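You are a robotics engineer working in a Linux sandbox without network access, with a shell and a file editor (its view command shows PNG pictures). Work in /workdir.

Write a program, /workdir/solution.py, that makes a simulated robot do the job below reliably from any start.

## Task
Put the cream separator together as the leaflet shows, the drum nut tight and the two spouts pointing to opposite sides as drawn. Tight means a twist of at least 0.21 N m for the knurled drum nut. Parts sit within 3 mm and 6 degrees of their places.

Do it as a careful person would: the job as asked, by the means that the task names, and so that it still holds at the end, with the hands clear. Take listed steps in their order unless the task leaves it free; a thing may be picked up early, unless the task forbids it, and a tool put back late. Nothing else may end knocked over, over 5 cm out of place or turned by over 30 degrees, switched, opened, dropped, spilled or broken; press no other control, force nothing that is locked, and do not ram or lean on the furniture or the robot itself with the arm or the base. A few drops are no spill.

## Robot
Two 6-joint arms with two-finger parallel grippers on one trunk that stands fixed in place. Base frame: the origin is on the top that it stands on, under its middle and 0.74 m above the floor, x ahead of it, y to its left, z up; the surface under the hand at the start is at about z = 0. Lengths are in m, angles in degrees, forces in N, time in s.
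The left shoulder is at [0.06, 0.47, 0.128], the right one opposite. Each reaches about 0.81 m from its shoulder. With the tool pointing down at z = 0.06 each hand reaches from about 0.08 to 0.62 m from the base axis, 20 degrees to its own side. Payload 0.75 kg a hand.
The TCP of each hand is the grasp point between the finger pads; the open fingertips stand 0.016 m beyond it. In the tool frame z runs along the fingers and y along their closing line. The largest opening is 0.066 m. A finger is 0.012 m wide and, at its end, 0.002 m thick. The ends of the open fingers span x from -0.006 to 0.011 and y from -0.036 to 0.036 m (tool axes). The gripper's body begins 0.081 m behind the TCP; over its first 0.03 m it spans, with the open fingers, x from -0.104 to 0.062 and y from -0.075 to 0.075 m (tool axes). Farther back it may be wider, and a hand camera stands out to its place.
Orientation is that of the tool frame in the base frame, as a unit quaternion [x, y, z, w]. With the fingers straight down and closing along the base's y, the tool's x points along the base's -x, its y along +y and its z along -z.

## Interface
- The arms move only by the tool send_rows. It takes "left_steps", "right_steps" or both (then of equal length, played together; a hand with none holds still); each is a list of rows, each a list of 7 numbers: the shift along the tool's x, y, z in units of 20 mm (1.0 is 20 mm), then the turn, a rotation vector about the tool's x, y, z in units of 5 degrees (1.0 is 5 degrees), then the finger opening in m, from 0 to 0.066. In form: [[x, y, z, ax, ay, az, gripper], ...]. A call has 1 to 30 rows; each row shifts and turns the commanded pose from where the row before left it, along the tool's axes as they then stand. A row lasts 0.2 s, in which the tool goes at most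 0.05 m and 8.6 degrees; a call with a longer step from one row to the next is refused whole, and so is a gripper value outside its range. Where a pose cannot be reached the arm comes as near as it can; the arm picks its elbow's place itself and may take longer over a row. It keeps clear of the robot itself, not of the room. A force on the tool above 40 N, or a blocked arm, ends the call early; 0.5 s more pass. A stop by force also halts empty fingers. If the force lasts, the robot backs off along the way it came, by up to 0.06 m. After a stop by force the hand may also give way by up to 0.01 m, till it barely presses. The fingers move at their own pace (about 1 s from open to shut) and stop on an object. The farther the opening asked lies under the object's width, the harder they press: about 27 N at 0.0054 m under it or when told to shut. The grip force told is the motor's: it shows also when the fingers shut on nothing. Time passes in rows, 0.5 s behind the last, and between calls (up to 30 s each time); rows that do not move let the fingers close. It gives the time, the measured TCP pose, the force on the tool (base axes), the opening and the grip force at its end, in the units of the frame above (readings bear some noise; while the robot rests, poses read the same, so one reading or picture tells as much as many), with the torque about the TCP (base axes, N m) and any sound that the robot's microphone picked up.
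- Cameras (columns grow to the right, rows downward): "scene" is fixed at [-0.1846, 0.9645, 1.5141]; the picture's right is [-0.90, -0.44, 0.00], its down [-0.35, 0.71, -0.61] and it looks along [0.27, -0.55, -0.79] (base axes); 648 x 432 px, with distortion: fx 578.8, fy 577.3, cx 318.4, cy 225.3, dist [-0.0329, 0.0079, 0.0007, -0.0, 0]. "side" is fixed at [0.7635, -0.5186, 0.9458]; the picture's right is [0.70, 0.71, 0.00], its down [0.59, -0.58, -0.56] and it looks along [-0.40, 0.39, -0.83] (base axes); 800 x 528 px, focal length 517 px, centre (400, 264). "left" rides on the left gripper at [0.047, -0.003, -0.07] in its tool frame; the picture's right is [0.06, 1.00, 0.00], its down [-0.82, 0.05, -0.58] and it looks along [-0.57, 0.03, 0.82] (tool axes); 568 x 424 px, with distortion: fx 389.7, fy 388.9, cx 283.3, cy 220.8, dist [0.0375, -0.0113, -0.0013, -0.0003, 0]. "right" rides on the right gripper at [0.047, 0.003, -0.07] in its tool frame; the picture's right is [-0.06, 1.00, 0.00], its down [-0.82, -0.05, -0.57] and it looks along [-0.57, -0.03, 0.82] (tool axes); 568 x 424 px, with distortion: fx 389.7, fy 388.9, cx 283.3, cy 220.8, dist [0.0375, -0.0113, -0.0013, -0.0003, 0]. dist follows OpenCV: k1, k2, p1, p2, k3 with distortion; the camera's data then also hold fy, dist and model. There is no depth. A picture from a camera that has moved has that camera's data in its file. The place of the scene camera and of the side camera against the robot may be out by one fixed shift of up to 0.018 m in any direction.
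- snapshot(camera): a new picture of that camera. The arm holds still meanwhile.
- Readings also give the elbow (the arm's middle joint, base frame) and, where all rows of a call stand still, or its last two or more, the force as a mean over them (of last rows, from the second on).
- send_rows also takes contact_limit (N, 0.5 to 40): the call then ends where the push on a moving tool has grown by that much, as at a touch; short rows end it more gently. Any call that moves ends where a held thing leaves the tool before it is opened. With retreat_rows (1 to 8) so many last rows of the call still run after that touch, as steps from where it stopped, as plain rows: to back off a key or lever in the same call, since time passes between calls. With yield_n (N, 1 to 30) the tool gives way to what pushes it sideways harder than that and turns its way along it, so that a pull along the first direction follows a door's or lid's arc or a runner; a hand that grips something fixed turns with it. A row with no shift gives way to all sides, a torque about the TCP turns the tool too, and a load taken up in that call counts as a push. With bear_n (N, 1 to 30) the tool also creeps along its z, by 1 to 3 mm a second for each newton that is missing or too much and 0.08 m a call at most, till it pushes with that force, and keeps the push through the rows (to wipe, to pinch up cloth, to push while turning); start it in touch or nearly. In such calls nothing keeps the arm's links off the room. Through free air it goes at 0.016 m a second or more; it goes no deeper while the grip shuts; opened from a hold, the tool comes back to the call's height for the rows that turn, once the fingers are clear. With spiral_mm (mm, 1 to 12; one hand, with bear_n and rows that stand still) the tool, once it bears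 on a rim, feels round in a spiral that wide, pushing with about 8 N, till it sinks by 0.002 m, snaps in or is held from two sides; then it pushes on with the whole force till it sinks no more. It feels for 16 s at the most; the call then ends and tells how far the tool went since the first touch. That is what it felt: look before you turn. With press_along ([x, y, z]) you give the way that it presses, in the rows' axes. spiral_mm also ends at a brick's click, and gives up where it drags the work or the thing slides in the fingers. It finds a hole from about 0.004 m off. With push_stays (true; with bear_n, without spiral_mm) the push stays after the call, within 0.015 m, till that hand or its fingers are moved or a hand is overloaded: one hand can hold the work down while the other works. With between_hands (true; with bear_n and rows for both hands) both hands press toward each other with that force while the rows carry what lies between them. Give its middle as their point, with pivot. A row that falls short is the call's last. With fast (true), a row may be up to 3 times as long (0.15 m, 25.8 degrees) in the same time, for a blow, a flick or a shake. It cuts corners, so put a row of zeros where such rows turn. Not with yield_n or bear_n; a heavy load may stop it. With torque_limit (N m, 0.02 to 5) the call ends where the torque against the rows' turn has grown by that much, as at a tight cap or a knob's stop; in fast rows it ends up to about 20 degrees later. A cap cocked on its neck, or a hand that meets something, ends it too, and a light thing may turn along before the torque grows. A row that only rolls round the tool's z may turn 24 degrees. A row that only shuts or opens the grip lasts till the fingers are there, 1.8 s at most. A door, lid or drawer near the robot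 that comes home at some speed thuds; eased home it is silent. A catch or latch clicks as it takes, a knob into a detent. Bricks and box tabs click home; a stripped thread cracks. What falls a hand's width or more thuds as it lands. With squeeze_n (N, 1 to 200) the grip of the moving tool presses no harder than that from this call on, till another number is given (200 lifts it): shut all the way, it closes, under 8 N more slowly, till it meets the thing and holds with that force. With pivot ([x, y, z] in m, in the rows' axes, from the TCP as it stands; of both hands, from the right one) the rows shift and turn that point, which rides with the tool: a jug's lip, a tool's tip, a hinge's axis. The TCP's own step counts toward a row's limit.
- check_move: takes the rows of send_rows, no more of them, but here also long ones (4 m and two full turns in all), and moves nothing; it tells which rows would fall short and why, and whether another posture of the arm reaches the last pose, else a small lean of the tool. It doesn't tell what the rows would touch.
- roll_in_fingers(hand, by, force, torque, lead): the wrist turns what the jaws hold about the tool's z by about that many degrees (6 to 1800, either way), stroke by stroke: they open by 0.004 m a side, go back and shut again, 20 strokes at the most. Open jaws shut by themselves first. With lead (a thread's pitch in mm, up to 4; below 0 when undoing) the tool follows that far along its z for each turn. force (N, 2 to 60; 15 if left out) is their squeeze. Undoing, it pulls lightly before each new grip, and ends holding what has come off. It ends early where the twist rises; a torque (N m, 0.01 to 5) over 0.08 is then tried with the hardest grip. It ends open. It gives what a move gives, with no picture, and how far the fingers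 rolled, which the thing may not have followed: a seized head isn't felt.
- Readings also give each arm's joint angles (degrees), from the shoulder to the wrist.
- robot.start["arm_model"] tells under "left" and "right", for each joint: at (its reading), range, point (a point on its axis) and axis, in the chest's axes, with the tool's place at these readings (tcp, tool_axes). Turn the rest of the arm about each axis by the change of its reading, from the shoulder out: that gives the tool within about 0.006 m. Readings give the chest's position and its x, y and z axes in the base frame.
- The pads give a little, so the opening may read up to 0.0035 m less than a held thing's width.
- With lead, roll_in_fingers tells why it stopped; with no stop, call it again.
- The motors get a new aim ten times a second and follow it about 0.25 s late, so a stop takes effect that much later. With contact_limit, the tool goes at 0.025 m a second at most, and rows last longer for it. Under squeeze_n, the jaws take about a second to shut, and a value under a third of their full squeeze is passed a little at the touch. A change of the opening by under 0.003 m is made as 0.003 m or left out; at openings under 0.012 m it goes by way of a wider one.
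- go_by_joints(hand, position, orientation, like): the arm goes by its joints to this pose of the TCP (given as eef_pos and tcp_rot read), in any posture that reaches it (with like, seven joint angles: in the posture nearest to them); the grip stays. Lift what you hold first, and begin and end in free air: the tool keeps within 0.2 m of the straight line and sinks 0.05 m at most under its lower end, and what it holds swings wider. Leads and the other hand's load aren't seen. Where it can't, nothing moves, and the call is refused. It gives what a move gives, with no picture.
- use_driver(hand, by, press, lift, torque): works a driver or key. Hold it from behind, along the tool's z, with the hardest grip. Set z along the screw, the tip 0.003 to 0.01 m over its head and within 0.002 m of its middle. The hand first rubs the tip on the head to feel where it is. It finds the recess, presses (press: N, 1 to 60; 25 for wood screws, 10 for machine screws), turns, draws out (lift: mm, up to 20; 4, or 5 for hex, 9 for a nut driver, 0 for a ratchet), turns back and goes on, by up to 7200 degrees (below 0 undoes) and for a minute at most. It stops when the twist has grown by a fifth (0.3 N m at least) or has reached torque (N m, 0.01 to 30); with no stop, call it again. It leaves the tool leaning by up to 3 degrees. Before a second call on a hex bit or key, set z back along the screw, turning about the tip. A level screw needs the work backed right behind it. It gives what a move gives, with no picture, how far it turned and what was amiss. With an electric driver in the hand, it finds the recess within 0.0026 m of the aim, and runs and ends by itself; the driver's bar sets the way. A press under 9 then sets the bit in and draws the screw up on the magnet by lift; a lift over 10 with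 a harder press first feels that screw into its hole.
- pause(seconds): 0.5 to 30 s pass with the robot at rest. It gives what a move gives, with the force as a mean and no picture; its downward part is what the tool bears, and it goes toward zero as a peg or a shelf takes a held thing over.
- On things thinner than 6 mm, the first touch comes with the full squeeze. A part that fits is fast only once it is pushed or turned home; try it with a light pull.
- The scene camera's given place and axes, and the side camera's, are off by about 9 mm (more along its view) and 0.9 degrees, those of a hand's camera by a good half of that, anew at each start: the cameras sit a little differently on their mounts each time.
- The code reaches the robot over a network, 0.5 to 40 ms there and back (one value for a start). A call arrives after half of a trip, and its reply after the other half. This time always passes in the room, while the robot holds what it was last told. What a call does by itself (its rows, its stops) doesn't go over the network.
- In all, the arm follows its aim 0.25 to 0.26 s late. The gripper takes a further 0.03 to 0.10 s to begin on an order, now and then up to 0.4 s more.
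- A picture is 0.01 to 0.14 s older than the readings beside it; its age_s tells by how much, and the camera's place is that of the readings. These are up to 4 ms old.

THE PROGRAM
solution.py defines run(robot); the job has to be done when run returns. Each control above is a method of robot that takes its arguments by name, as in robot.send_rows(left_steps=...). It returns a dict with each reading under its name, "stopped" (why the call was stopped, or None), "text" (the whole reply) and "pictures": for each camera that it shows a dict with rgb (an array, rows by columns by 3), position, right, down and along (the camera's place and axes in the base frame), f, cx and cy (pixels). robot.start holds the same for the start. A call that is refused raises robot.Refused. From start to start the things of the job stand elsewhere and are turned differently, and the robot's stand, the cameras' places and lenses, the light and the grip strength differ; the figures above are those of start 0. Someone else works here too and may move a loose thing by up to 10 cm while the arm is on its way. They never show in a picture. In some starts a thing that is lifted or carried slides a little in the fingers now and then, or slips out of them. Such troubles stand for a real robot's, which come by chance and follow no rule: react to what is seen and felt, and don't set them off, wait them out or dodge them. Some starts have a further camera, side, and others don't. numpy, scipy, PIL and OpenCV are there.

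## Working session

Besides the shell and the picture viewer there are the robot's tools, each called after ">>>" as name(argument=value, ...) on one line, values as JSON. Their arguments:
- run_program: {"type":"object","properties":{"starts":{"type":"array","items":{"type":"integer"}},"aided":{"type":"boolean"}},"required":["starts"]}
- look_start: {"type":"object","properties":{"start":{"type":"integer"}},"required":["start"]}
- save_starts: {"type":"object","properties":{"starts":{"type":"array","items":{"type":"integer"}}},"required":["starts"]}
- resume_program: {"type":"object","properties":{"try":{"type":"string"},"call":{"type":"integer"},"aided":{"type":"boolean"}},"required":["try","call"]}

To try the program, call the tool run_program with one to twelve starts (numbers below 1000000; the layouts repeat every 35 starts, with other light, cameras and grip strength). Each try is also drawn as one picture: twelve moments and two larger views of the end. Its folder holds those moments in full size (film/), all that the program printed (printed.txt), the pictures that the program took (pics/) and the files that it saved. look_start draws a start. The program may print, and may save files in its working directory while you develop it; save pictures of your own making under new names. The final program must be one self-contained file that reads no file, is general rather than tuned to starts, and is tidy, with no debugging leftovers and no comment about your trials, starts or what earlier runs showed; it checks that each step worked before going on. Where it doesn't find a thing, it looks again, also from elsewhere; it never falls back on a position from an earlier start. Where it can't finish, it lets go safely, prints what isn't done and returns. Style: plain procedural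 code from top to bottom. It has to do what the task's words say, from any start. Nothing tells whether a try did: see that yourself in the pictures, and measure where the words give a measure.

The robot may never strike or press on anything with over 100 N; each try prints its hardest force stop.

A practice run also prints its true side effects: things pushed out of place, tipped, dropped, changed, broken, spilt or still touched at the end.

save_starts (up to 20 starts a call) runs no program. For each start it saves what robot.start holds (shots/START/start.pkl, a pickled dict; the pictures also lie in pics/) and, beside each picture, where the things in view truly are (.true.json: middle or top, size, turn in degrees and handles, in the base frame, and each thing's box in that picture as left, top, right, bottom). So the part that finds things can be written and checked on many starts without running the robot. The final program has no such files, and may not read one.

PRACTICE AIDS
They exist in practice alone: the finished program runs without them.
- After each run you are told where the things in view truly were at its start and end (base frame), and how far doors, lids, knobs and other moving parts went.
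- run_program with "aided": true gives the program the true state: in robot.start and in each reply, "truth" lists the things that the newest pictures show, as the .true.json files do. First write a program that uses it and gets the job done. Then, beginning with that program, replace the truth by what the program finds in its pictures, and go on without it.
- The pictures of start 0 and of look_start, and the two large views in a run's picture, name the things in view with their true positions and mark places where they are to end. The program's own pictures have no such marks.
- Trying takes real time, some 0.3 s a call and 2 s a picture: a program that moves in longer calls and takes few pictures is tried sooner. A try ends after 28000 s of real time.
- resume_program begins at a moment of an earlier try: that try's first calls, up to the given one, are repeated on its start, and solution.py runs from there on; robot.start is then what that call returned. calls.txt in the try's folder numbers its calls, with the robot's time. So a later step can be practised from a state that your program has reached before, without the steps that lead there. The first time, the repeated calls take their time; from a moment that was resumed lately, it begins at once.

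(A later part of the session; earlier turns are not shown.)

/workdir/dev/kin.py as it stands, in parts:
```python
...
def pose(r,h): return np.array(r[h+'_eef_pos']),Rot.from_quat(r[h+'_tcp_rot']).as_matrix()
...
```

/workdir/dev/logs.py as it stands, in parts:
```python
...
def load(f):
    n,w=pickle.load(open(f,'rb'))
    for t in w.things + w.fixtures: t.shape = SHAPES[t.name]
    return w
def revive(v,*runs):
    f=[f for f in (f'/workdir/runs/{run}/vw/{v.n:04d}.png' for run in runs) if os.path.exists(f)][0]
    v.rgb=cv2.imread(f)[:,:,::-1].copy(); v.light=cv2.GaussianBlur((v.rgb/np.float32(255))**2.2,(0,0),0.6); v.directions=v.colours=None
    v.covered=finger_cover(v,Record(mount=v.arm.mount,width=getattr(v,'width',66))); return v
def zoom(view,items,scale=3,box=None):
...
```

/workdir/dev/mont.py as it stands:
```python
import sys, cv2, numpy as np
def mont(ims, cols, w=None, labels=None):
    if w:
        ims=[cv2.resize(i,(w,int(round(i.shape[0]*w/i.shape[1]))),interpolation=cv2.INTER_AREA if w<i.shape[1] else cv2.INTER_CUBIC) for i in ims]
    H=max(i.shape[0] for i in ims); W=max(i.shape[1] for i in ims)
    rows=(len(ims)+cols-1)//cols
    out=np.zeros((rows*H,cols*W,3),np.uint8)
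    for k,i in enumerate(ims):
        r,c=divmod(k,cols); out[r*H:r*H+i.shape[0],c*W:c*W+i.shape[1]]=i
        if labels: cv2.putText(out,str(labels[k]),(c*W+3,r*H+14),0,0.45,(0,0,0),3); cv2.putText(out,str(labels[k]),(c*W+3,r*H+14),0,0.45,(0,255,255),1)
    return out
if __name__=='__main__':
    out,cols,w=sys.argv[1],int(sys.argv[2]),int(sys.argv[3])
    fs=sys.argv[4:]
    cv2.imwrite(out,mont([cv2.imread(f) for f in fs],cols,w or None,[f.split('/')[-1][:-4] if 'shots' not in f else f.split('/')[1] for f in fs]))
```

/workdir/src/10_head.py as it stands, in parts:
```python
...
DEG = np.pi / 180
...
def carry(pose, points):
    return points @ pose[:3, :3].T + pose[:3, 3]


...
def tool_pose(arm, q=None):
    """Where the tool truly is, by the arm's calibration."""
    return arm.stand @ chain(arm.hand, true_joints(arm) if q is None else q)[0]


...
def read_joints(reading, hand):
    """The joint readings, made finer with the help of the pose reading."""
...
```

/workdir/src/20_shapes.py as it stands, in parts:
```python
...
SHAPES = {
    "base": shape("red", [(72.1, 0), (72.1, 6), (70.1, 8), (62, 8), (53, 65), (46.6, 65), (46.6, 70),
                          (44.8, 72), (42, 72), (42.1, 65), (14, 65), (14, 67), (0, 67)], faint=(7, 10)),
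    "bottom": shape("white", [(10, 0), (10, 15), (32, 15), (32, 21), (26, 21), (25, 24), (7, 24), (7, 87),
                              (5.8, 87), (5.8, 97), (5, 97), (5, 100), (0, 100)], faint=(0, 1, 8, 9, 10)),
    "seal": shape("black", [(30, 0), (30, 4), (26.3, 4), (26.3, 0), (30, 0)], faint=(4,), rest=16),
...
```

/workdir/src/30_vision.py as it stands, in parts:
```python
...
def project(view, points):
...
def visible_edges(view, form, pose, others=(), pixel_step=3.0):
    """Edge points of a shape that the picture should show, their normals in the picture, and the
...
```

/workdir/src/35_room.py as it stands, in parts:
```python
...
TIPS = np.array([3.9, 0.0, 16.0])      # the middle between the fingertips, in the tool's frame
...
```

```bash
cd /workdir/runs/018_start0; grep -vE ' view |CHECKP|^ |SURVEY' notes.txt | cut -c1-230
```

```text
67 134 PLAN seal [247.  21.  16.] ('right', 'tilt', 49, 'pick', -7, 'place', 32, 'cost', 17.3) cpu 1.18
75 148   settle 3 first [-0.49 -0.77  1.38] end [-0.55  0.84  1.63] [0.28 0.09 0.1 ]
76 150   fingers (0, 8) width 3.2 force 9.5
79 155   held right q 0.84 share 0.66 change [-3.6   1.05 -5.53] [ 7.34  0.28 -5.24] fit-hold [-0.74 -0.02  0.01] lean [-4.11  7.54] w 3.2
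81 159   held right q 0.79 share 0.67 change [-0.21 -0.1   0.31] [ 1.2  -0.04  1.13] fit-hold [-0.01  0.15  0.06] lean [ 0.29 -0.07] w 3.2
83 164   held left q 0.58 share 1.00 change [0.15 0.19 0.62] [ 0.78 -0.46  1.06] fit-hold [0.15 3.61 1.66] lean [ 0.24 -0.54] w 3.2
88 179   settle 3 first [-1.05  0.7  -2.58] end [-0.22  0.11  0.36] [-0.14  0.1   0.11]
89 180   state lower [6.5 2.1] [-0.52  0.79  4.26] yaw 32.31 lean [0.01 0.15] F [-0.1, 0.5, 2.4] M [-0.13, 0.05, -0.17] w 3.2
90 182   fingers (9.7,) width 10.2 force 0.0
93 184 NOT SEATED, going on
93 184 SEAT seal True 88 [-0.18  0.18 88.  ] free None
93 184 PLAN distributor [ 259. -109.    0.] ('right', 'tilt', 28, 'pick', 75, 'place', 52, 'cost', 6.3) cpu 0.89
98 193   settle 0 first [-0.49 -0.01  0.22] end [-0.49 -0.01  0.22] [-0.02  0.35 -0.24]
99 195   fingers (0, 20) width 19.2 force 15.8
102 200   held right q 0.75 share 0.84 change [-0.27  0.35 -0.59] [-0.37 -0.42  0.14] fit-hold [-1.2   0.51  0.18] lean [-0.05 -0.64] w 19.2
106 208   settle 3 first [1.25 0.48 3.86] end [-0.15  0.33  0.58] [ 0.08 -0.06 -0.06]
107 210   state lower [79.   8.1] [-0.56 -0.07 71.52] yaw -23.02 lean [0.07 0.11] F [7.7, 8.6, 3.3] M [-0.16, 0.17, 0.0] w 19.2
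108 211   state lower [70.9  6.5] [-0.45  0.03 64.95] yaw -23.09 lean [0.11 0.12] F [7.3, 8.7, 3.4] M [-0.19, 0.19, 0.03] w 19.2
109 213   state lower [64.4  6.4] [-0.37  0.22 63.43] yaw -23.14 lean [-0.26 -0.33] F [6.9, 9.2, 3.8] M [-0.21, 0.18, 0.01] w 19.2
110 214   state press {'rows': 5, 'bear_n': 2} [-0.55  0.18 63.39] yaw -23.11 lean [-0.42 -0.54] F [6.8, 8.3, 5.4] M [-0.14, 0.14, -0.01] w 19.2
111 225   reply send_rows stopped in row 2 (right hand): it sank and bears again, or is held from two sides; the commanded pose is now the measured one
111 225   state press {'rows': 2, 'bear_n': 5, 'spiral_mm': 3} [5.45 1.03 3.98] yaw -23.32 lean [-2.09 -2.25] F [-0.4, -1.0, 0.9] M [0.0, 0.07, -0.01] w 19.3
112 227   state lower [4.  5.5] [1.23 4.76 4.68] yaw -22.69 lean [-0.11 -0.82] F [-4.3, -4.2, 10.7] M [-0.2, 0.1, -0.03] w 19.3
113 228   state press {'rows': 5, 'bear_n': 2} [0.95 4.19 4.69] yaw -22.67 lean [ 0.18 -0.41] F [-3.9, -6.5, 3.6] M [0.23, -0.2, 0.0] w 19.2
114 245   state press {'rows': 2, 'bear_n': 5, 'spiral_mm': 3} [0.23 0.89 2.73] yaw -24.99 lean [ 0.16 -0.55] F [5.3, 5.9, 12.4] M [-0.05, 0.08, 0.07] w 19.3
114 245 MISHAP the distributor does not go in
118 252   held right q 0.78 share 0.79 change [-3.74 -0.56 -0.5 ] [0.43 4.79 0.1 ] fit-hold [-0.05  0.15 -0.27] lean [2.48 3.78] w 19.3
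120 253   held right q 0.81 share 0.79 change [-0.08  0.12  0.03] [ 0.01 -0.06  0.03] fit-hold [-0.22  0.35 -0.33] lean [0.06 0.01] w 19.3
122 259   held left q 0.89 share 1.00 change [-2.73  1.28  1.32] [-0.2   0.19  0.38] fit-hold [-0.01  0.11  0.01] lean [ 0.37 -0.16] w 19.3
129 276   settle 5 first [ 1.22 -0.61 -0.8 ] end [-0.14 -0.42 -0.5 ] [-0.18 -0.17  0.07]
130 277   state lower [79.  7.] [ 0.01  0.16 74.7 ] yaw -22.87 lean [-0.23 -0.12] F [6.5, 8.9, 2.3] M [-0.21, 0.11, 0.02] w 19.3
131 279   state press {'rows': 5, 'bear_n': 2} [ 0.13  0.45 65.14] yaw -22.88 lean [-0.31 -0.24] F [5.9, 6.4, 2.5] M [-0.18, 0.12, 0.01] w 19.3
132 280   state lower [65.1  6.6] [ 0.08  0.92 58.13] yaw -22.84 lean [ 0.29 -0.32] F [0.3, 0.7, 3.4] M [-0.05, 0.03, 0.02] w 19.3
133 283   state lower [58.5 52.1] [0.52 0.76 6.37] yaw -22.67 lean [0.22 0.03] F [0.7, 2.4, 3.8] M [-0.11, 0.07, -0.02] w 19.3
134 285   state lower [6.4 7.9] [1.86 3.13 4.33] yaw -22.74 lean [-0.2  -0.74] F [2.4, 3.1, 11.4] M [-0.24, 0.23, -0.01] w 19.3
135 286   state press {'rows': 5, 'bear_n': 2} [1.07 2.02 4.11] yaw -22.69 lean [-0.   -0.41] F [-0.8, -1.6, 2.5] M [0.34, -0.19, 0.02] w 19.3
136 303   state press {'rows': 2, 'bear_n': 5, 'spiral_mm': 3} [0.11 1.01 2.64] yaw -21.56 lean [-0.62 -1.28] F [6.4, 7.6, 10.6] M [-0.05, -0.02, 0.03] w 19.3
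136 303 MISHAP the distributor does not go in
140 310   held right q 0.81 share 0.82 change [-1.76 -0.07 -0.43] [-0.11 -0.41  0.07] fit-hold [-0.41  0.24 -0.22] lean [-0.08 -0.29] w 19.3
142 315   held left q 0.87 share 1.00 change [-0.39  0.03  0.03] [1.5  0.31 2.37] fit-hold [-0.14  2.46  0.37] lean [ 0.06 -0.1 ] w 19.3
145 324   settle 1 first [ 0.27 -0.16  2.27] end [ 0.24 -0.17 -1.38] [ 0.05 -0.1  -0.13]
146 326   state lower [79.   6.1] [ 0.01 -0.21 75.49] yaw -23.07 lean [-0.16  0.  ] F [5.6, 7.3, 2.9] M [-0.19, 0.16, 0.04] w 19.3
147 327   state press {'rows': 5, 'bear_n': 2} [ 0.3   0.18 66.58] yaw -23.12 lean [-0.27 -0.15] F [5.1, 7.9, 3.9] M [-0.18, 0.16, -0.01] w 19.3
148 328   state lower [66.6  1.6] [ 0.67 -0.37 63.19] yaw -22.65 lean [ 0.26 -0.17] F [-2.2, -3.8, 0.6] M [0.14, -0.16, -0.03] w 19.3
149 329   state lower [65.   4.7] [ 0.69 -0.24 59.82] yaw -22.65 lean [ 0.32 -0.09] F [0.7, 1.4, 4.0] M [-0.22, 0.13, 0.03] w 19.3
150 332   state lower [60.3 53.8] [ 0.96 -0.57  6.12] yaw -23.17 lean [ 0.4  -0.21] F [0.3, 1.7, 3.4] M [-0.15, 0.15, -0.04] w 19.3
151 334   state lower [6.5 7.6] [2.36 1.84 4.32] yaw -22.74 lean [-0.18 -0.68] F [-0.1, 1.8, 11.2] M [-0.29, 0.27, 0.02] w 19.3
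152 336   state press {'rows': 5, 'bear_n': 2} [1.8  1.15 4.04] yaw -22.69 lean [-0.05 -0.5 ] F [-0.4, 0.3, 4.1] M [0.15, -0.1, 0.02] w 19.3
153 353   state press {'rows': 2, 'bear_n': 5, 'spiral_mm': 3} [0.4  0.5  2.57] yaw -22.29 lean [-0.41 -0.73] F [-3.8, -5.6, 3.2] M [0.28, -0.23, -0.02] w 19.3
153 353 MISHAP the distributor does not go in
157 359   held right q 0.80 share 0.81 change [-0.24 -0.8  -1.19] [-0.09  1.77 -0.03] fit-hold [0.07 0.53 0.45] lean [1.16 1.54] w 19.3
159 364   held left q 0.89 share 1.00 change [-3.77  1.34  0.8 ] [0.11 0.18 0.36] fit-hold [-0.01  0.18  0.02] lean [1.13 1.3 ] w 19.3
163 376   settle 2 first [0.3  0.38 2.17] end [ 0.24 -0.28  1.8 ] [ 0.19 -0.07  0.2 ]
164 377   state lower [79.   9.3] [ 0.95  3.62 77.63] yaw -22.66 lean [-0.88 -1.07] F [3.9, 4.7, 12.4] M [-0.03, 0.19, 0.02] w 19.3
165 379   state press {'rows': 5, 'bear_n': 2} [-0.72  1.4  77.46] yaw -22.7 lean [-0.45 -0.47] F [-1.4, -2.2, 3.7] M [0.11, 0.03, 0.03] w 19.3
166 395   reply send_rows stopped in row 2 (right hand): it sank and bears again, or is held from two sides; the commanded pose is now the measured one
166 395   state press {'rows': 2, 'bear_n': 5, 'spiral_mm': 3} [3.86 4.42 5.01] yaw -23.6 lean [-0.56  0.83] F [-1.6, -2.2, 3.1] M [-0.08, 0.12, -0.02] w 19.3
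167 396   state lower [5.  6.5] [2.29 3.   6.89] yaw -22.33 lean [-0.4  -1.16] F [-0.4, 0.6, 2.2] M [-0.36, 0.22, 0.0] w 19.3
168 398   state press {'rows': 5, 'bear_n': 2} [2.84 4.06 5.69] yaw -22.33 lean [-0.62 -1.62] F [0.1, 2.4, 6.0] M [-0.36, 0.26, 0.06] w 19.3
169 414   state press {'rows': 2, 'bear_n': 5, 'spiral_mm': 3} [-1.85 -1.85 -0.14] yaw -23.56 lean [-1.47 -2.57] F [5.1, 5.9, 9.9] M [0.0, 0.13, -0.03] w 19.3
170 415   fingers (34.2,) width 34.3 force 0.2
174 419 SEAT distributor True 91 [-0.4  -0.46 91.3 ] free [-0.39 -0.45 91.34] lean [-0.21 -0.38]
174 419 PLAN disc [352. 240.  21.] ('left', 'tilt', 28, 'pick', -75, 'place', -55, 'cost', 6.0) cpu 0.46
182 435   settle 0 first [-0.9  -0.55 -0.07] end [-0.9  -0.55 -0.07] [-0.11  0.01 -0.17]
183 437   fingers (0, 9) width 49.4 force 7.7
184 439   reply send_rows stopped in row 4 (left hand): the held thing left the tool; the commanded pose is now the measured one
184 439 MISHAP stopped in row 4 (left hand): the held thing left the tool; the commanded pose is now the measured one
185 440   fingers (64,) width 63.4 force 0.1
186 442 PLAN disc [366. 320.  21.] ('left', 'tilt', 28, 'pick', 0, 'place', -55, 'cost', 5.4) cpu 0.4
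192 452   settle 0 first [ 0.28 -0.38  0.81] end [ 0.28 -0.38  0.81] [ 0.05 -0.22 -0.12]
193 454   fingers (0, 9) width 49.7 force 7.8
196 460   held left q 0.80 share 0.90 change [ 0.58 -0.22 -2.07] [-0.59  0.39 -0.35] fit-hold [-0.21  1.    0.02] lean [-0.23 -0.58] w 49.7
200 469   settle 3 first [ 0.22 -0.42  2.05] end [ 0.19 -0.13  1.18] [-0.1  -0.21  0.  ]
201 471   state lower [43.   8.7] [ 0.08 -0.01 34.91] yaw -54.43 lean [-0.07  0.19] F [1.6, -0.8, 3.5] M [0.19, 0.14, -0.03] w 49.7
202 472   state lower [34.3  5.9] [ 0.11 -0.02 28.55] yaw -54.47 lean [-0.03  0.22] F [1.0, -1.2, 2.9] M [0.19, 0.11, 0.0] w 49.7
203 474   state lower [28.4  6. ] [ 0.37  0.29 23.01] yaw -54.55 lean [-0.05  0.24] F [1.3, -1.5, 3.8] M [0.2, 0.13, 0.02] w 49.7
204 475   state lower [22.4 18.5] [0.58 0.11 5.05] yaw -54.33 lean [0.12 0.26] F [0.5, -2.2, 5.6] M [0.26, 0.09, -0.02] w 49.7
205 476   fingers (65,) width 64.7 force 0.1
208 480 SEAT disc True 93.0 [-1.47  0.56 95.69] free [-1.3   0.2  95.73] lean [-0.6   2.47]
208 480 PLAN disc [380. 399.  21.] ('left', 'tilt', 28, 'pick', -45, 'place', -45, 'cost', 5.8) cpu 0.39
213 489   settle 0 first [-1.   -0.49 -0.98] end [-1.   -0.49 -0.98] [-0.04  0.2   0.1 ]
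214 491   fingers (0, 9) width 49.7 force 7.3
217 497   held left q 0.83 share 0.88 change [-1.83 -0.56  0.05] [-0.3   0.37 -0.29] fit-hold [ 0.57  0.08 -0.53] lean [ 0.26 -0.19] w 49.7
219 502   settle 1 first [ 0.18 -0.64  0.22] end [-0.27 -0.21  1.58] [ 0.25 -0.45 -0.03]
220 504   state lower [40.8  9.1] [ 0.68 -1.51 35.43] yaw 0.36 lean [-0.22  0.83] F [-0.6, -0.6, 4.8] M [-0.16, -0.03, 0.0] w 49.7
221 506   state lower [31.7  8.6] [ 0.04  1.09 22.05] yaw 0.39 lean [ 0.33 -0.  ] F [-0.6, 0.0, 1.5] M [0.1, 0.17, 0.02] w 49.7
222 507   state lower [23.1  1.7] [ 0.22  0.94 21.57] yaw 0.36 lean [0.26 0.05] F [0.4, -2.2, 3.3] M [0.17, 0.16, -0.02] w 49.7
223 508   state lower [21.3 17.1] [1.78 0.35 7.61] yaw 0.51 lean [-0.18  0.36] F [2.3, -2.4, 4.3] M [0.15, 0.15, -0.01] w 49.7
224 510   state press {'rows': 5, 'bear_n': 2} [1.67 0.24 7.07] yaw 0.49 lean [-0.18  0.37] F [1.0, -2.0, 4.8] M [0.19, 0.16, -0.04] w 49.7
225 525   reply send_rows stopped in row 2 (left hand): it sank and bears again, or is held from two sides; the commanded pose is now the measured one
225 525   state press {'rows': 2, 'bear_n': 5, 'spiral_mm': 3} [-1.38  0.45  3.69] yaw 0.23 lean [-1.44  0.85] F [-0.8, 0.9, -0.4] M [-0.08, 0.02, 0.0] w 50.4
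226 526   fingers (65,) width 65.4 force 0.1
230 530 SEAT disc True 95.2 [-1.05  0.97 98.  ] free [-0.74  0.63 98.05] lean [-4.1   1.75]
```

View /workdir/runs/018_start0/film.png

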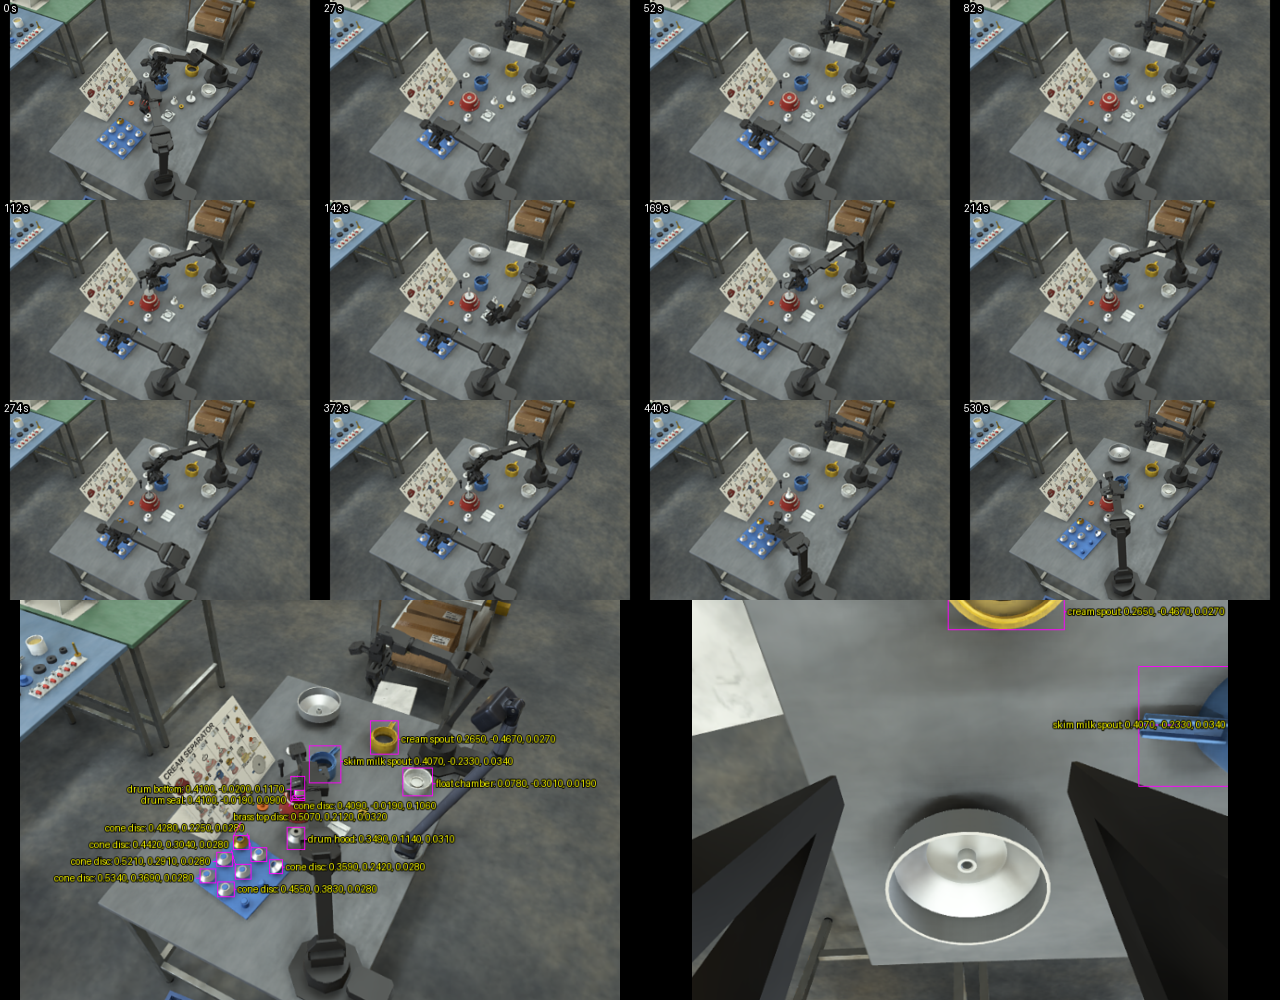

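```bash
cd /workdir/runs/018_start0; python - <<'E'
import os,glob,pickle,time
L={l['n']:l for l in pickle.load(open('log.pkl','rb'))}
T={};t=0
for n in sorted(L):
    if L[n]['r'] and 't' in L[n]['r']: t=L[n]['r']['t']
    T[n]=t
p=None
for f in sorted(glob.glob('vw/*.png')):
    n=int(f[3:7]); m=os.path.getmtime(f)
    print(n, time.strftime('%H:%M:%S',time.gmtime(m)), T[n], p and (round(m-p[0]), round(T[n]-p[1],1), round((m-p[0])/max(T[n]-p[1],.1),1)))
    p=(m,T[n])
E
nproc; uptime; free -g
```

```text
69 20:14:42 137.9 None
71 20:14:48 140.0 (6, 2.1, 2.9)
79 20:15:31 155.4 (43, 15.4, 2.8)
81 20:15:48 158.7 (17, 3.3, 5.1)
83 20:16:09 164.2 (21, 5.5, 3.8)
93 20:17:23 184.4 (74, 20.2, 3.6)
95 20:17:34 188.4 (11, 4.0, 2.7)
97 20:17:40 190.4 (7, 2.0, 3.3)
102 20:18:07 199.8 (27, 9.4, 2.9)
118 20:20:57 251.6 (170, 51.8, 3.3)
120 20:21:04 253.4 (7, 1.8, 3.8)
122 20:21:20 259.1 (16, 5.7, 2.8)
140 20:24:02 309.6 (162, 50.5, 3.2)
142 20:24:17 314.9 (15, 5.3, 2.8)
157 20:26:35 359.1 (138, 44.2, 3.1)
159 20:26:48 364.4 (12, 5.3, 2.3)
174 20:29:30 419.4 (162, 55.0, 2.9)
177 20:29:44 427.7 (14, 8.3, 1.7)
179 20:29:49 430.8 (5, 3.1, 1.7)
181 20:29:54 432.4 (4, 1.6, 2.7)
189 20:30:29 446.8 (35, 14.4, 2.4)
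191 20:30:33 448.8 (5, 2.0, 2.3)
196 20:30:58 459.6 (24, 10.8, 2.2)
208 20:32:06 479.5 (69, 19.9, 3.5)
210 20:32:18 484.1 (12, 4.6, 2.6)
212 20:32:24 486.1 (6, 2.0, 2.8)
217 20:33:05 496.9 (41, 10.8, 3.8)
230 20:37:06 530.5 (241, 33.6, 7.2)
2
 20:38:34 up  5:15,  0 users,  load average: 0.19, 0.07, 0.08
               total        used        free      shared  buff/cache   available
Mem:               3           0           3           0           0           3
Swap:              0           0           0
```

```bash
cd /workdir/runs/018_start0; ls ov | tr '\n' ' '; python ../../dev/mont.py ../../dev/v/a.jpg 3 568 ov/0071.jpg ov/0079.jpg ov/0081.jpg ov/0083.jpg ov/0093.jpg ov/0102.jpg ov/0122.jpg ov/0174.jpg ov/0181.jpg
```

```text
0069.jpg 0071.jpg 0079.jpg 0081.jpg 0083.jpg 0093.jpg 0095.jpg 0097.jpg 0102.jpg 0118.jpg 0120.jpg 0122.jpg 0140.jpg 0142.jpg 0157.jpg 0159.jpg 0174.jpg 0177.jpg 0179.jpg 0181.jpg 0189.jpg 0191.jpg 0196.jpg 0208.jpg 0210.jpg 0212.jpg 0217.jpg 0230.jpg 
```

View /workdir/dev/v/a.jpg

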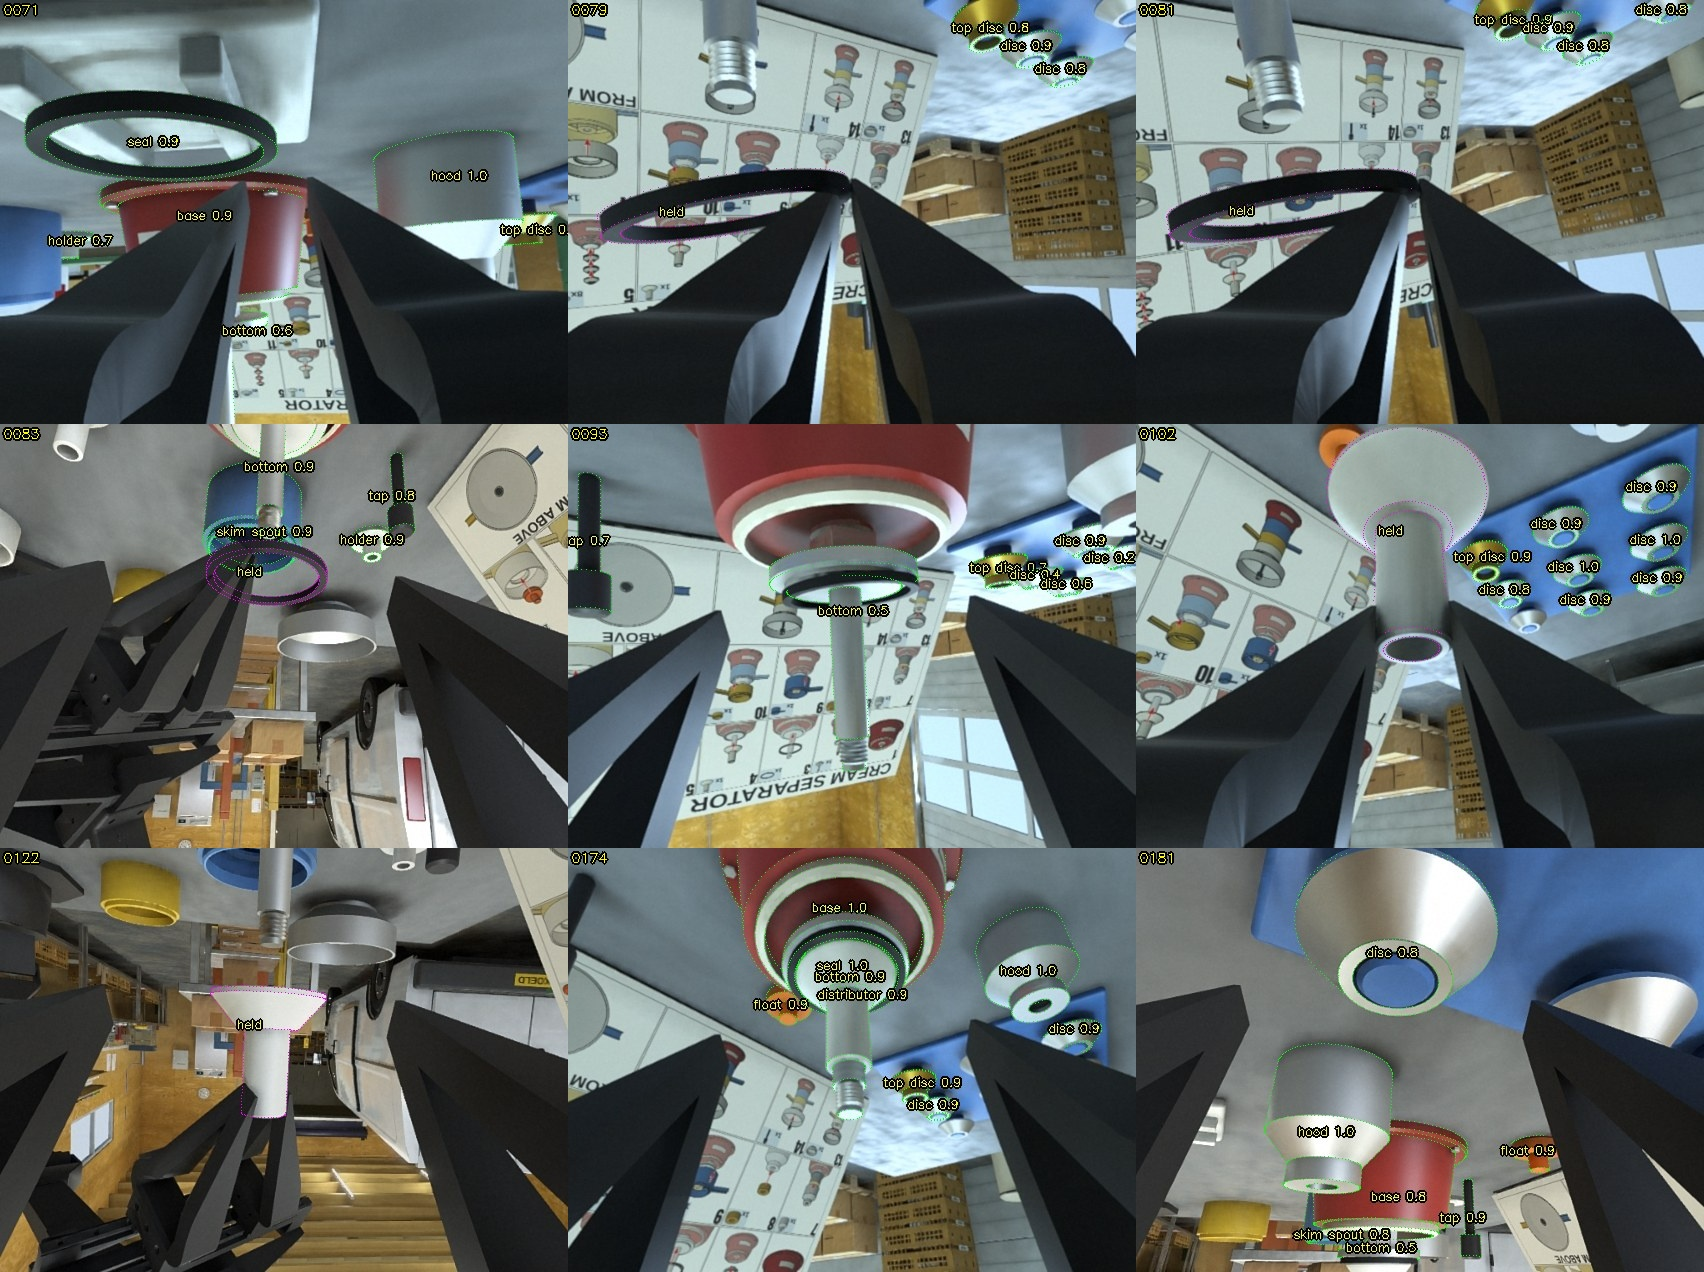

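```bash
cd /workdir/runs/018_start0; python - <<'E'
import cv2,numpy as np
def z(n,b,s=4):
    im=cv2.imread(f'vw/{n:04d}.png')[b[1]:b[3],b[0]:b[2]]; return cv2.rotate(cv2.resize(im,None,fx=s,fy=s,interpolation=cv2.INTER_CUBIC),cv2.ROTATE_180)
a=[z(93,(190,80,390,280)),z(174,(180,50,380,250)),z(122,(170,100,370,300)),z(208,(180,30,380,230))]
cv2.imwrite('../../dev/v/a.jpg',np.vstack([np.hstack(a[:2]),np.hstack(a[2:])]))
E
python - <<'E'
import sys; sys.path.insert(0,'/workdir/dev')
from logs import *
L=pickle.load(open('/workdir/runs/018_start0/log.pkl','rb'))
for l in L:
    if l['n'] in (111,114,136,153,166,169,225,184): print(l['n'], l['r']['text'][:700].replace('\n',' | '),'\n')
E
```

```text
111 t: 225.3 | left_eef_pos: [0.3112, 0.4634, 0.2593] | left_tcp_rot: [0.023, 0.999, -0.045, -0.005] | left_force: [2.0, 0.5, 3.1] | left_mean force: [1.07, 0.08, 0.05] | left_moment: [0.04, 0.24, -0.02] | left_gripper_width: 0.066 | left_grip_force: 0.0 | left_joint angles: [-2.6, -19.6, 0.0, 104.3, 5.2, 96.3, -4.7] | left_elbow: [0.0151, 0.468, 0.431] | right_eef_pos: [0.4072, -0.017, 0.1576] | right_tcp_rot: [-0.445, 0.852, 0.101, 0.257] | right_force: [-0.4, -1.0, 0.9] | right_mean force: [1.93, 3.66, 4.89] | right_moment: [0.0, 0.07, -0.01] | right_gripper_width: 0.0193 | right_grip_force: 16.1 | right_joint angles: [53.3, 22.5, 0.0, 78.1, -3.0, 47.4, -0.6] | right_elbow: [0.1619, -0.3339, 0.382] | right joints allow a turn abo 

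114 t: 245.2 | left_eef_pos: [0.3111, 0.4634, 0.2587] | left_tcp_rot: [0.023, 0.999, -0.045, -0.004] | left_force: [0.1, 0.0, 1.0] | left_mean force: [0.92, 0.06, 0.88] | left_moment: [-0.01, 0.1, -0.03] | left_gripper_width: 0.066 | left_grip_force: 0.2 | left_joint angles: [-2.6, -19.7, 0.0, 104.5, 5.2, 96.1, -4.7] | left_elbow: [0.0151, 0.468, 0.431] | right_eef_pos: [0.4111, -0.0104, 0.1562] | right_tcp_rot: [-0.433, 0.865, 0.093, 0.236] | right_force: [5.3, 5.9, 12.4] | right_mean force: [-1.12, -1.84, 8.36] | right_moment: [-0.05, 0.08, 0.07] | right_gripper_width: 0.0193 | right_grip_force: 16.1 | right_joint angles: [53.5, 25.7, 0.0, 72.4, -3.2, 52.7, 1.5] | right_elbow: [0.169, -0.3219, 0.3729] | right joints allow a turn a 

136 t: 303.4 | left_eef_pos: [0.3124, 0.4636, 0.2587] | left_tcp_rot: [0.023, 0.999, -0.045, -0.006] | left_force: [2.3, 0.4, -0.2] | left_mean force: [1.89, 0.09, 0.02] | left_moment: [-0.04, 0.01, -0.02] | left_gripper_width: 0.066 | left_grip_force: 0.0 | left_joint angles: [-2.6, -19.4, 0.0, 104.2, 5.2, 96.2, -4.8] | left_elbow: [0.017, 0.4679, 0.4309] | right_eef_pos: [0.4048, -0.0167, 0.1534] | right_tcp_rot: [-0.459, 0.835, 0.121, 0.277] | right_force: [6.4, 7.6, 10.6] | right_mean force: [-1.0, -0.3, 8.14] | right_moment: [-0.05, -0.02, 0.03] | right_gripper_width: 0.0193 | right_grip_force: 16.2 | right_joint angles: [52.8, 20.9, 0.0, 82.6, -0.3, 41.3, -4.6] | right_elbow: [0.1582, -0.3399, 0.3869] | right joints allow a tu 

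153 t: 352.6 | left_eef_pos: [0.3125, 0.4627, 0.2582] | left_tcp_rot: [0.023, 0.999, -0.045, -0.003] | left_force: [2.3, -0.4, 0.8] | left_mean force: [2.37, 0.11, 0.27] | left_moment: [-0.05, -0.01, -0.02] | left_gripper_width: 0.066 | left_grip_force: 0.2 | left_joint angles: [-2.3, -19.6, 0.0, 104.5, 5.1, 95.7, -4.5] | left_elbow: [0.0151, 0.468, 0.4309] | right_eef_pos: [0.4067, -0.0156, 0.1517] | right_tcp_rot: [-0.475, 0.829, 0.12, 0.27] | right_force: [-3.8, -5.6, 3.2] | right_mean force: [-1.35, -0.6, 7.87] | right_moment: [0.28, -0.23, -0.02] | right_gripper_width: 0.0193 | right_grip_force: 16.5 | right_joint angles: [52.4, 21.8, 0.0, 81.4, 1.2, 42.5, -8.0] | right_elbow: [0.1621, -0.3381, 0.3851] | right joints allow a tu 

166 t: 395.0 | left_eef_pos: [0.313, 0.4634, 0.2585] | left_tcp_rot: [0.023, 0.999, -0.048, -0.004] | left_force: [0.5, -0.6, 0.8] | left_mean force: [2.76, -0.08, 0.28] | left_moment: [0.06, 0.02, 0.06] | left_gripper_width: 0.066 | left_grip_force: 0.2 | left_joint angles: [-2.8, -19.4, 0.0, 104.3, 5.5, 96.0, -4.8] | left_elbow: [0.0171, 0.468, 0.431] | right_eef_pos: [0.407, -0.0122, 0.1522] | right_tcp_rot: [-0.47, 0.829, 0.114, 0.282] | right_force: [-1.6, -2.2, 3.1] | right_mean force: [-0.23, -0.27, 6.58] | right_moment: [-0.08, 0.12, -0.02] | right_gripper_width: 0.0193 | right_grip_force: 16.6 | right_joint angles: [53.2, 21.9, 0.0, 81.5, -1.6, 41.3, -5.1] | right_elbow: [0.16, -0.336, 0.3842] | right joints allow a turn ab 

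169 t: 414.5 | left_eef_pos: [0.3129, 0.4638, 0.2581] | left_tcp_rot: [0.021, 0.999, -0.049, -0.005] | left_force: [0.0, -0.1, 0.2] | left_mean force: [0.17, -0.34, 0.29] | left_moment: [0.06, 0.01, 0.02] | left_gripper_width: 0.066 | left_grip_force: 0.0 | left_joint angles: [-2.9, -19.4, 0.0, 104.4, 5.5, 96.0, -4.9] | left_elbow: [0.0171, 0.468, 0.431] | right_eef_pos: [0.4067, -0.0131, 0.1471] | right_tcp_rot: [-0.464, 0.822, 0.135, 0.302] | right_force: [5.1, 5.9, 9.9] | right_mean force: [-0.41, -1.1, 7.78] | right_moment: [0.0, 0.13, -0.03] | right_gripper_width: 0.0193 | right_grip_force: 16.2 | right_joint angles: [52.6, 20.6, 0.0, 85.8, 1.1, 35.1, -7.0] | right_elbow: [0.1581, -0.3422, 0.3879] | right joints allow a turn ab 

184 t: 439.0 | left_eef_pos: [0.3518, 0.2476, 0.0579] | left_tcp_rot: [0.576, 0.773, -0.169, 0.205] | left_force: [-0.5, 0.6, 0.7] | left_moment: [-0.01, -0.07, 0.05] | left_gripper_width: 0.0236 | left_grip_force: 0.1 | left_joint angles: [24.7, 1.6, 0.0, 129.4, 42.5, 36.5, -80.8] | left_elbow: [0.122, 0.4421, 0.4259] | right_eef_pos: [0.3235, -0.4733, 0.2609] | right_tcp_rot: [-0.017, 0.999, -0.025, 0.011] | right_force: [-0.8, -0.4, 0.3] | right_moment: [0.11, -0.17, 0.08] | right_gripper_width: 0.066 | right_grip_force: 0.0 | right_joint angles: [1.5, -18.6, 0.0, 103.1, -2.9, 94.3, -0.7] | right_elbow: [0.0209, -0.471, 0.4311] | left joints allow a turn about the tool's z of: [90.0, -250.0] | chest position: [0.0001, -0.0, 0.1 

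225 t: 525.4 | left_eef_pos: [0.41, -0.0056, 0.1113] | left_tcp_rot: [0.369, 0.896, -0.117, 0.219] | left_force: [-0.8, 0.9, -0.4] | left_mean force: [0.45, -0.95, 8.32] | left_moment: [-0.08, 0.02, 0.0] | left_gripper_width: 0.0504 | left_grip_force: 9.8 | left_joint angles: [54.2, 30.3, 0.0, 73.3, -2.4, 47.8, 10.6] | left_elbow: [0.179, 0.3052, 0.3569] | right_eef_pos: [0.3233, -0.4729, 0.2612] | right_tcp_rot: [-0.017, 0.999, -0.027, 0.01] | right_force: [-0.4, 0.7, 0.2] | right_mean force: [-0.02, 0.01, -0.1] | right_moment: [-0.02, -0.01, 0.01] | right_gripper_width: 0.066 | right_grip_force: 0.1 | right_joint angles: [1.7, -18.6, 0.0, 103.0, -3.1, 94.5, -0.6] | right_elbow: [0.0209, -0.471, 0.4311] | left joints allow a turn a 
```

View /workdir/dev/v/a.jpg

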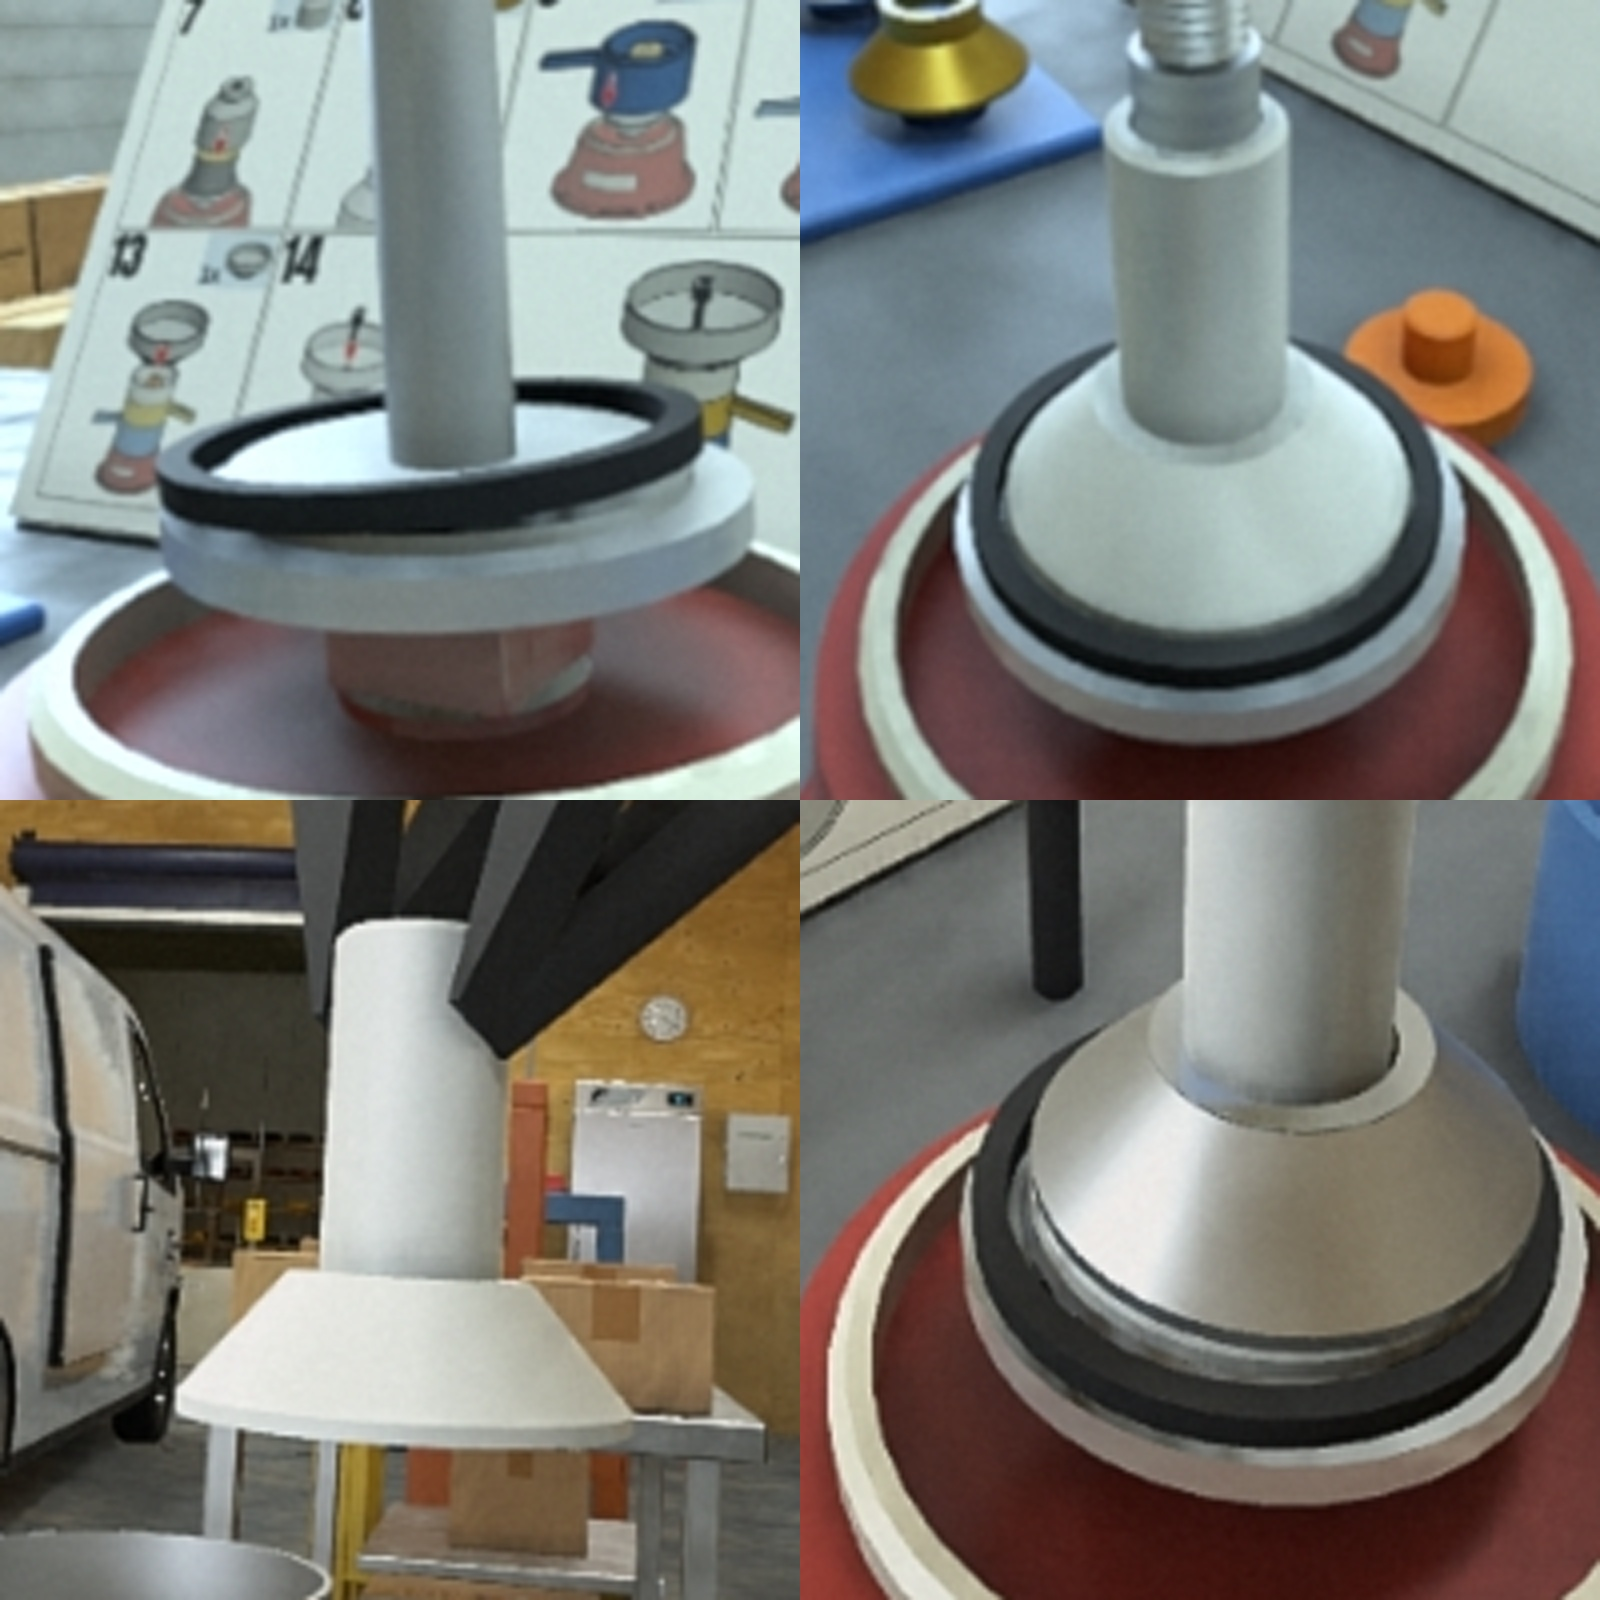

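```bash
cd /workdir/runs/018_start0; ls ck; grep -E '^(7[0-9]|8[0-9]|9[0-3]) ' notes.txt | grep view | cut -c1-250; python - <<'E'
import sys; sys.path.insert(0,'/workdir/dev')
from logs import *
w=load('/workdir/runs/018_start0/ck/0093_done2.pkl')
L=pickle.load(open('/workdir/runs/018_start0/log.pkl','rb'))
arm=w.arms['right']; print('errors',arm.errors[:6]/DEG, 'base', w.base.pose[:3,3], 'bottom', w.stack[0].pose[:3,3])
for l in L:
    if 84<=l['n']<=91:
        q=read_joints(l['r'],'right'); print(l['n'], q/DEG, carry(tool_pose(arm,q+arm.errors[:6]),TIPS)-w.base.pose[:3,3], l['r']['right_force'], l['r']['right_moment'], l['r']['right_gripper_width'])
ims=[]
for v in w.views:
    if v.n in (79,81,83,93):
        revive(v,'018_start0'); items=[(project(v,visible_edges(v,t.shape,t.pose)[0]),(0,255,0)) for t in (w.stack[0],w.base)]
        if hasattr(v,'held'): items.append((project(v,visible_edges(v,SHAPES['seal'],v.pose@v.held[1])[0]),(255,0,255)))
        ims.append(zoom(v,items,3,(20,0,320,260) if v.n<83 else (150,0,450,260)))
cv2.imwrite('/workdir/dev/v/a.jpg',np.vstack([np.hstack(ims[:2]),np.hstack(ims[2:])]))
E
```

```text
0077_hold1.pkl
0088_entry1.pkl
0093_done2.pkl
0100_hold2.pkl
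0106_entry2.pkl
0129_entry2.pkl
0145_entry2.pkl
0163_entry2.pkl
0174_done3.pkl
0194_hold3.pkl
0200_entry3.pkl
0208_done4.pkl
0215_hold4.pkl
0219_entry4.pkl
0230_done5.pkl
0230_end.pkl
71 140   view 71 right play [-0.02  0.01 -0.01 -0.03 -0.01 -0.01] base:0.87[ 0.  -0.  -0.4] holder:0.67 hood:0.98 top disc:0.86 seal:0.94 bottom:0.57[ 9.  -2.5  1.5] missed []
79 155   view 79 right play [-0.02  0.01 -0.01 -0.03 -0.01  0.  ] top disc:0.81 disc:0.90 disc:0.77 missed []
81 159   view 81 right play [-0.01  0.01 -0.   -0.04 -0.01 -0.02] top disc:0.91 disc:0.86 disc:0.79 disc:0.83 missed []
83 164   view 83 left play [-0.01 -0.    0.01 -0.05  0.02 -0.02] holder:0.93 skim spout:0.93 tap:0.81 bottom:0.95[ 0.  -0.3 -0.5] missed []
93 184   view 93 right play [ 0.02  0.03 -0.   -0.01  0.    0.02] tap:0.67 disc:0.85 top disc:0.75 disc:0.42 disc:0.58 disc:0.18 bottom:0.50[ 0.1 -0.3  0. ] missed []
errors [-1.27  0.24  0.04  2.41  1.46  1.45] base [409.11 -20.85   0.  ] bottom [409.03 -21.03  67.08]
84 [ 60.29  14.36  88.62 -27.88  29.21  44.11] [-11.01  25.12 194.3 ] [2.0, 5.1, -1.1] [-0.08, 0.02, -0.05] 0.0032
85 [ 59.74  20.88  99.   -45.62  13.91  61.39] [-13.39  25.29  94.15] [1.0, 0.4, 2.3] [-0.13, 0.04, -0.16] 0.0032
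86 [ 59.55  20.83  99.09 -43.99  13.51  59.61] [-13.71  25.17  93.7 ] [-0.9, 0.1, 2.4] [-0.13, 0.04, -0.09] 0.0032
87 [ 59.52  20.43  99.15 -43.98  13.72  59.42] [-13.33  24.3   96.99] [0.9, 0.6, 2.9] [-0.06, 0.08, -0.09] 0.0032
88 [ 59.54  20.56  98.88 -43.88  14.    59.31] [-12.67  24.65  97.06] [0.2, 0.8, 2.7] [-0.2, 0.04, -0.12] 0.0032
89 [ 59.64  20.87  99.   -45.29  13.72  60.72] [-12.99  25.32  94.44] [-0.1, 0.5, 2.4] [-0.13, 0.05, -0.17] 0.0032
90 [ 59.98  20.84  99.13 -46.6   13.5   62.1 ] [-15.38  27.38  94.83] [0.5, 0.6, 1.3] [0.14, 0.05, 0.14] 0.0102
91 [ 59.55  19.65  98.48 -38.88  14.82  54.31] [-15.12  24.89 104.79] [0.0, -0.4, -3.4] [0.18, -0.06, 0.17] 0.0102
```

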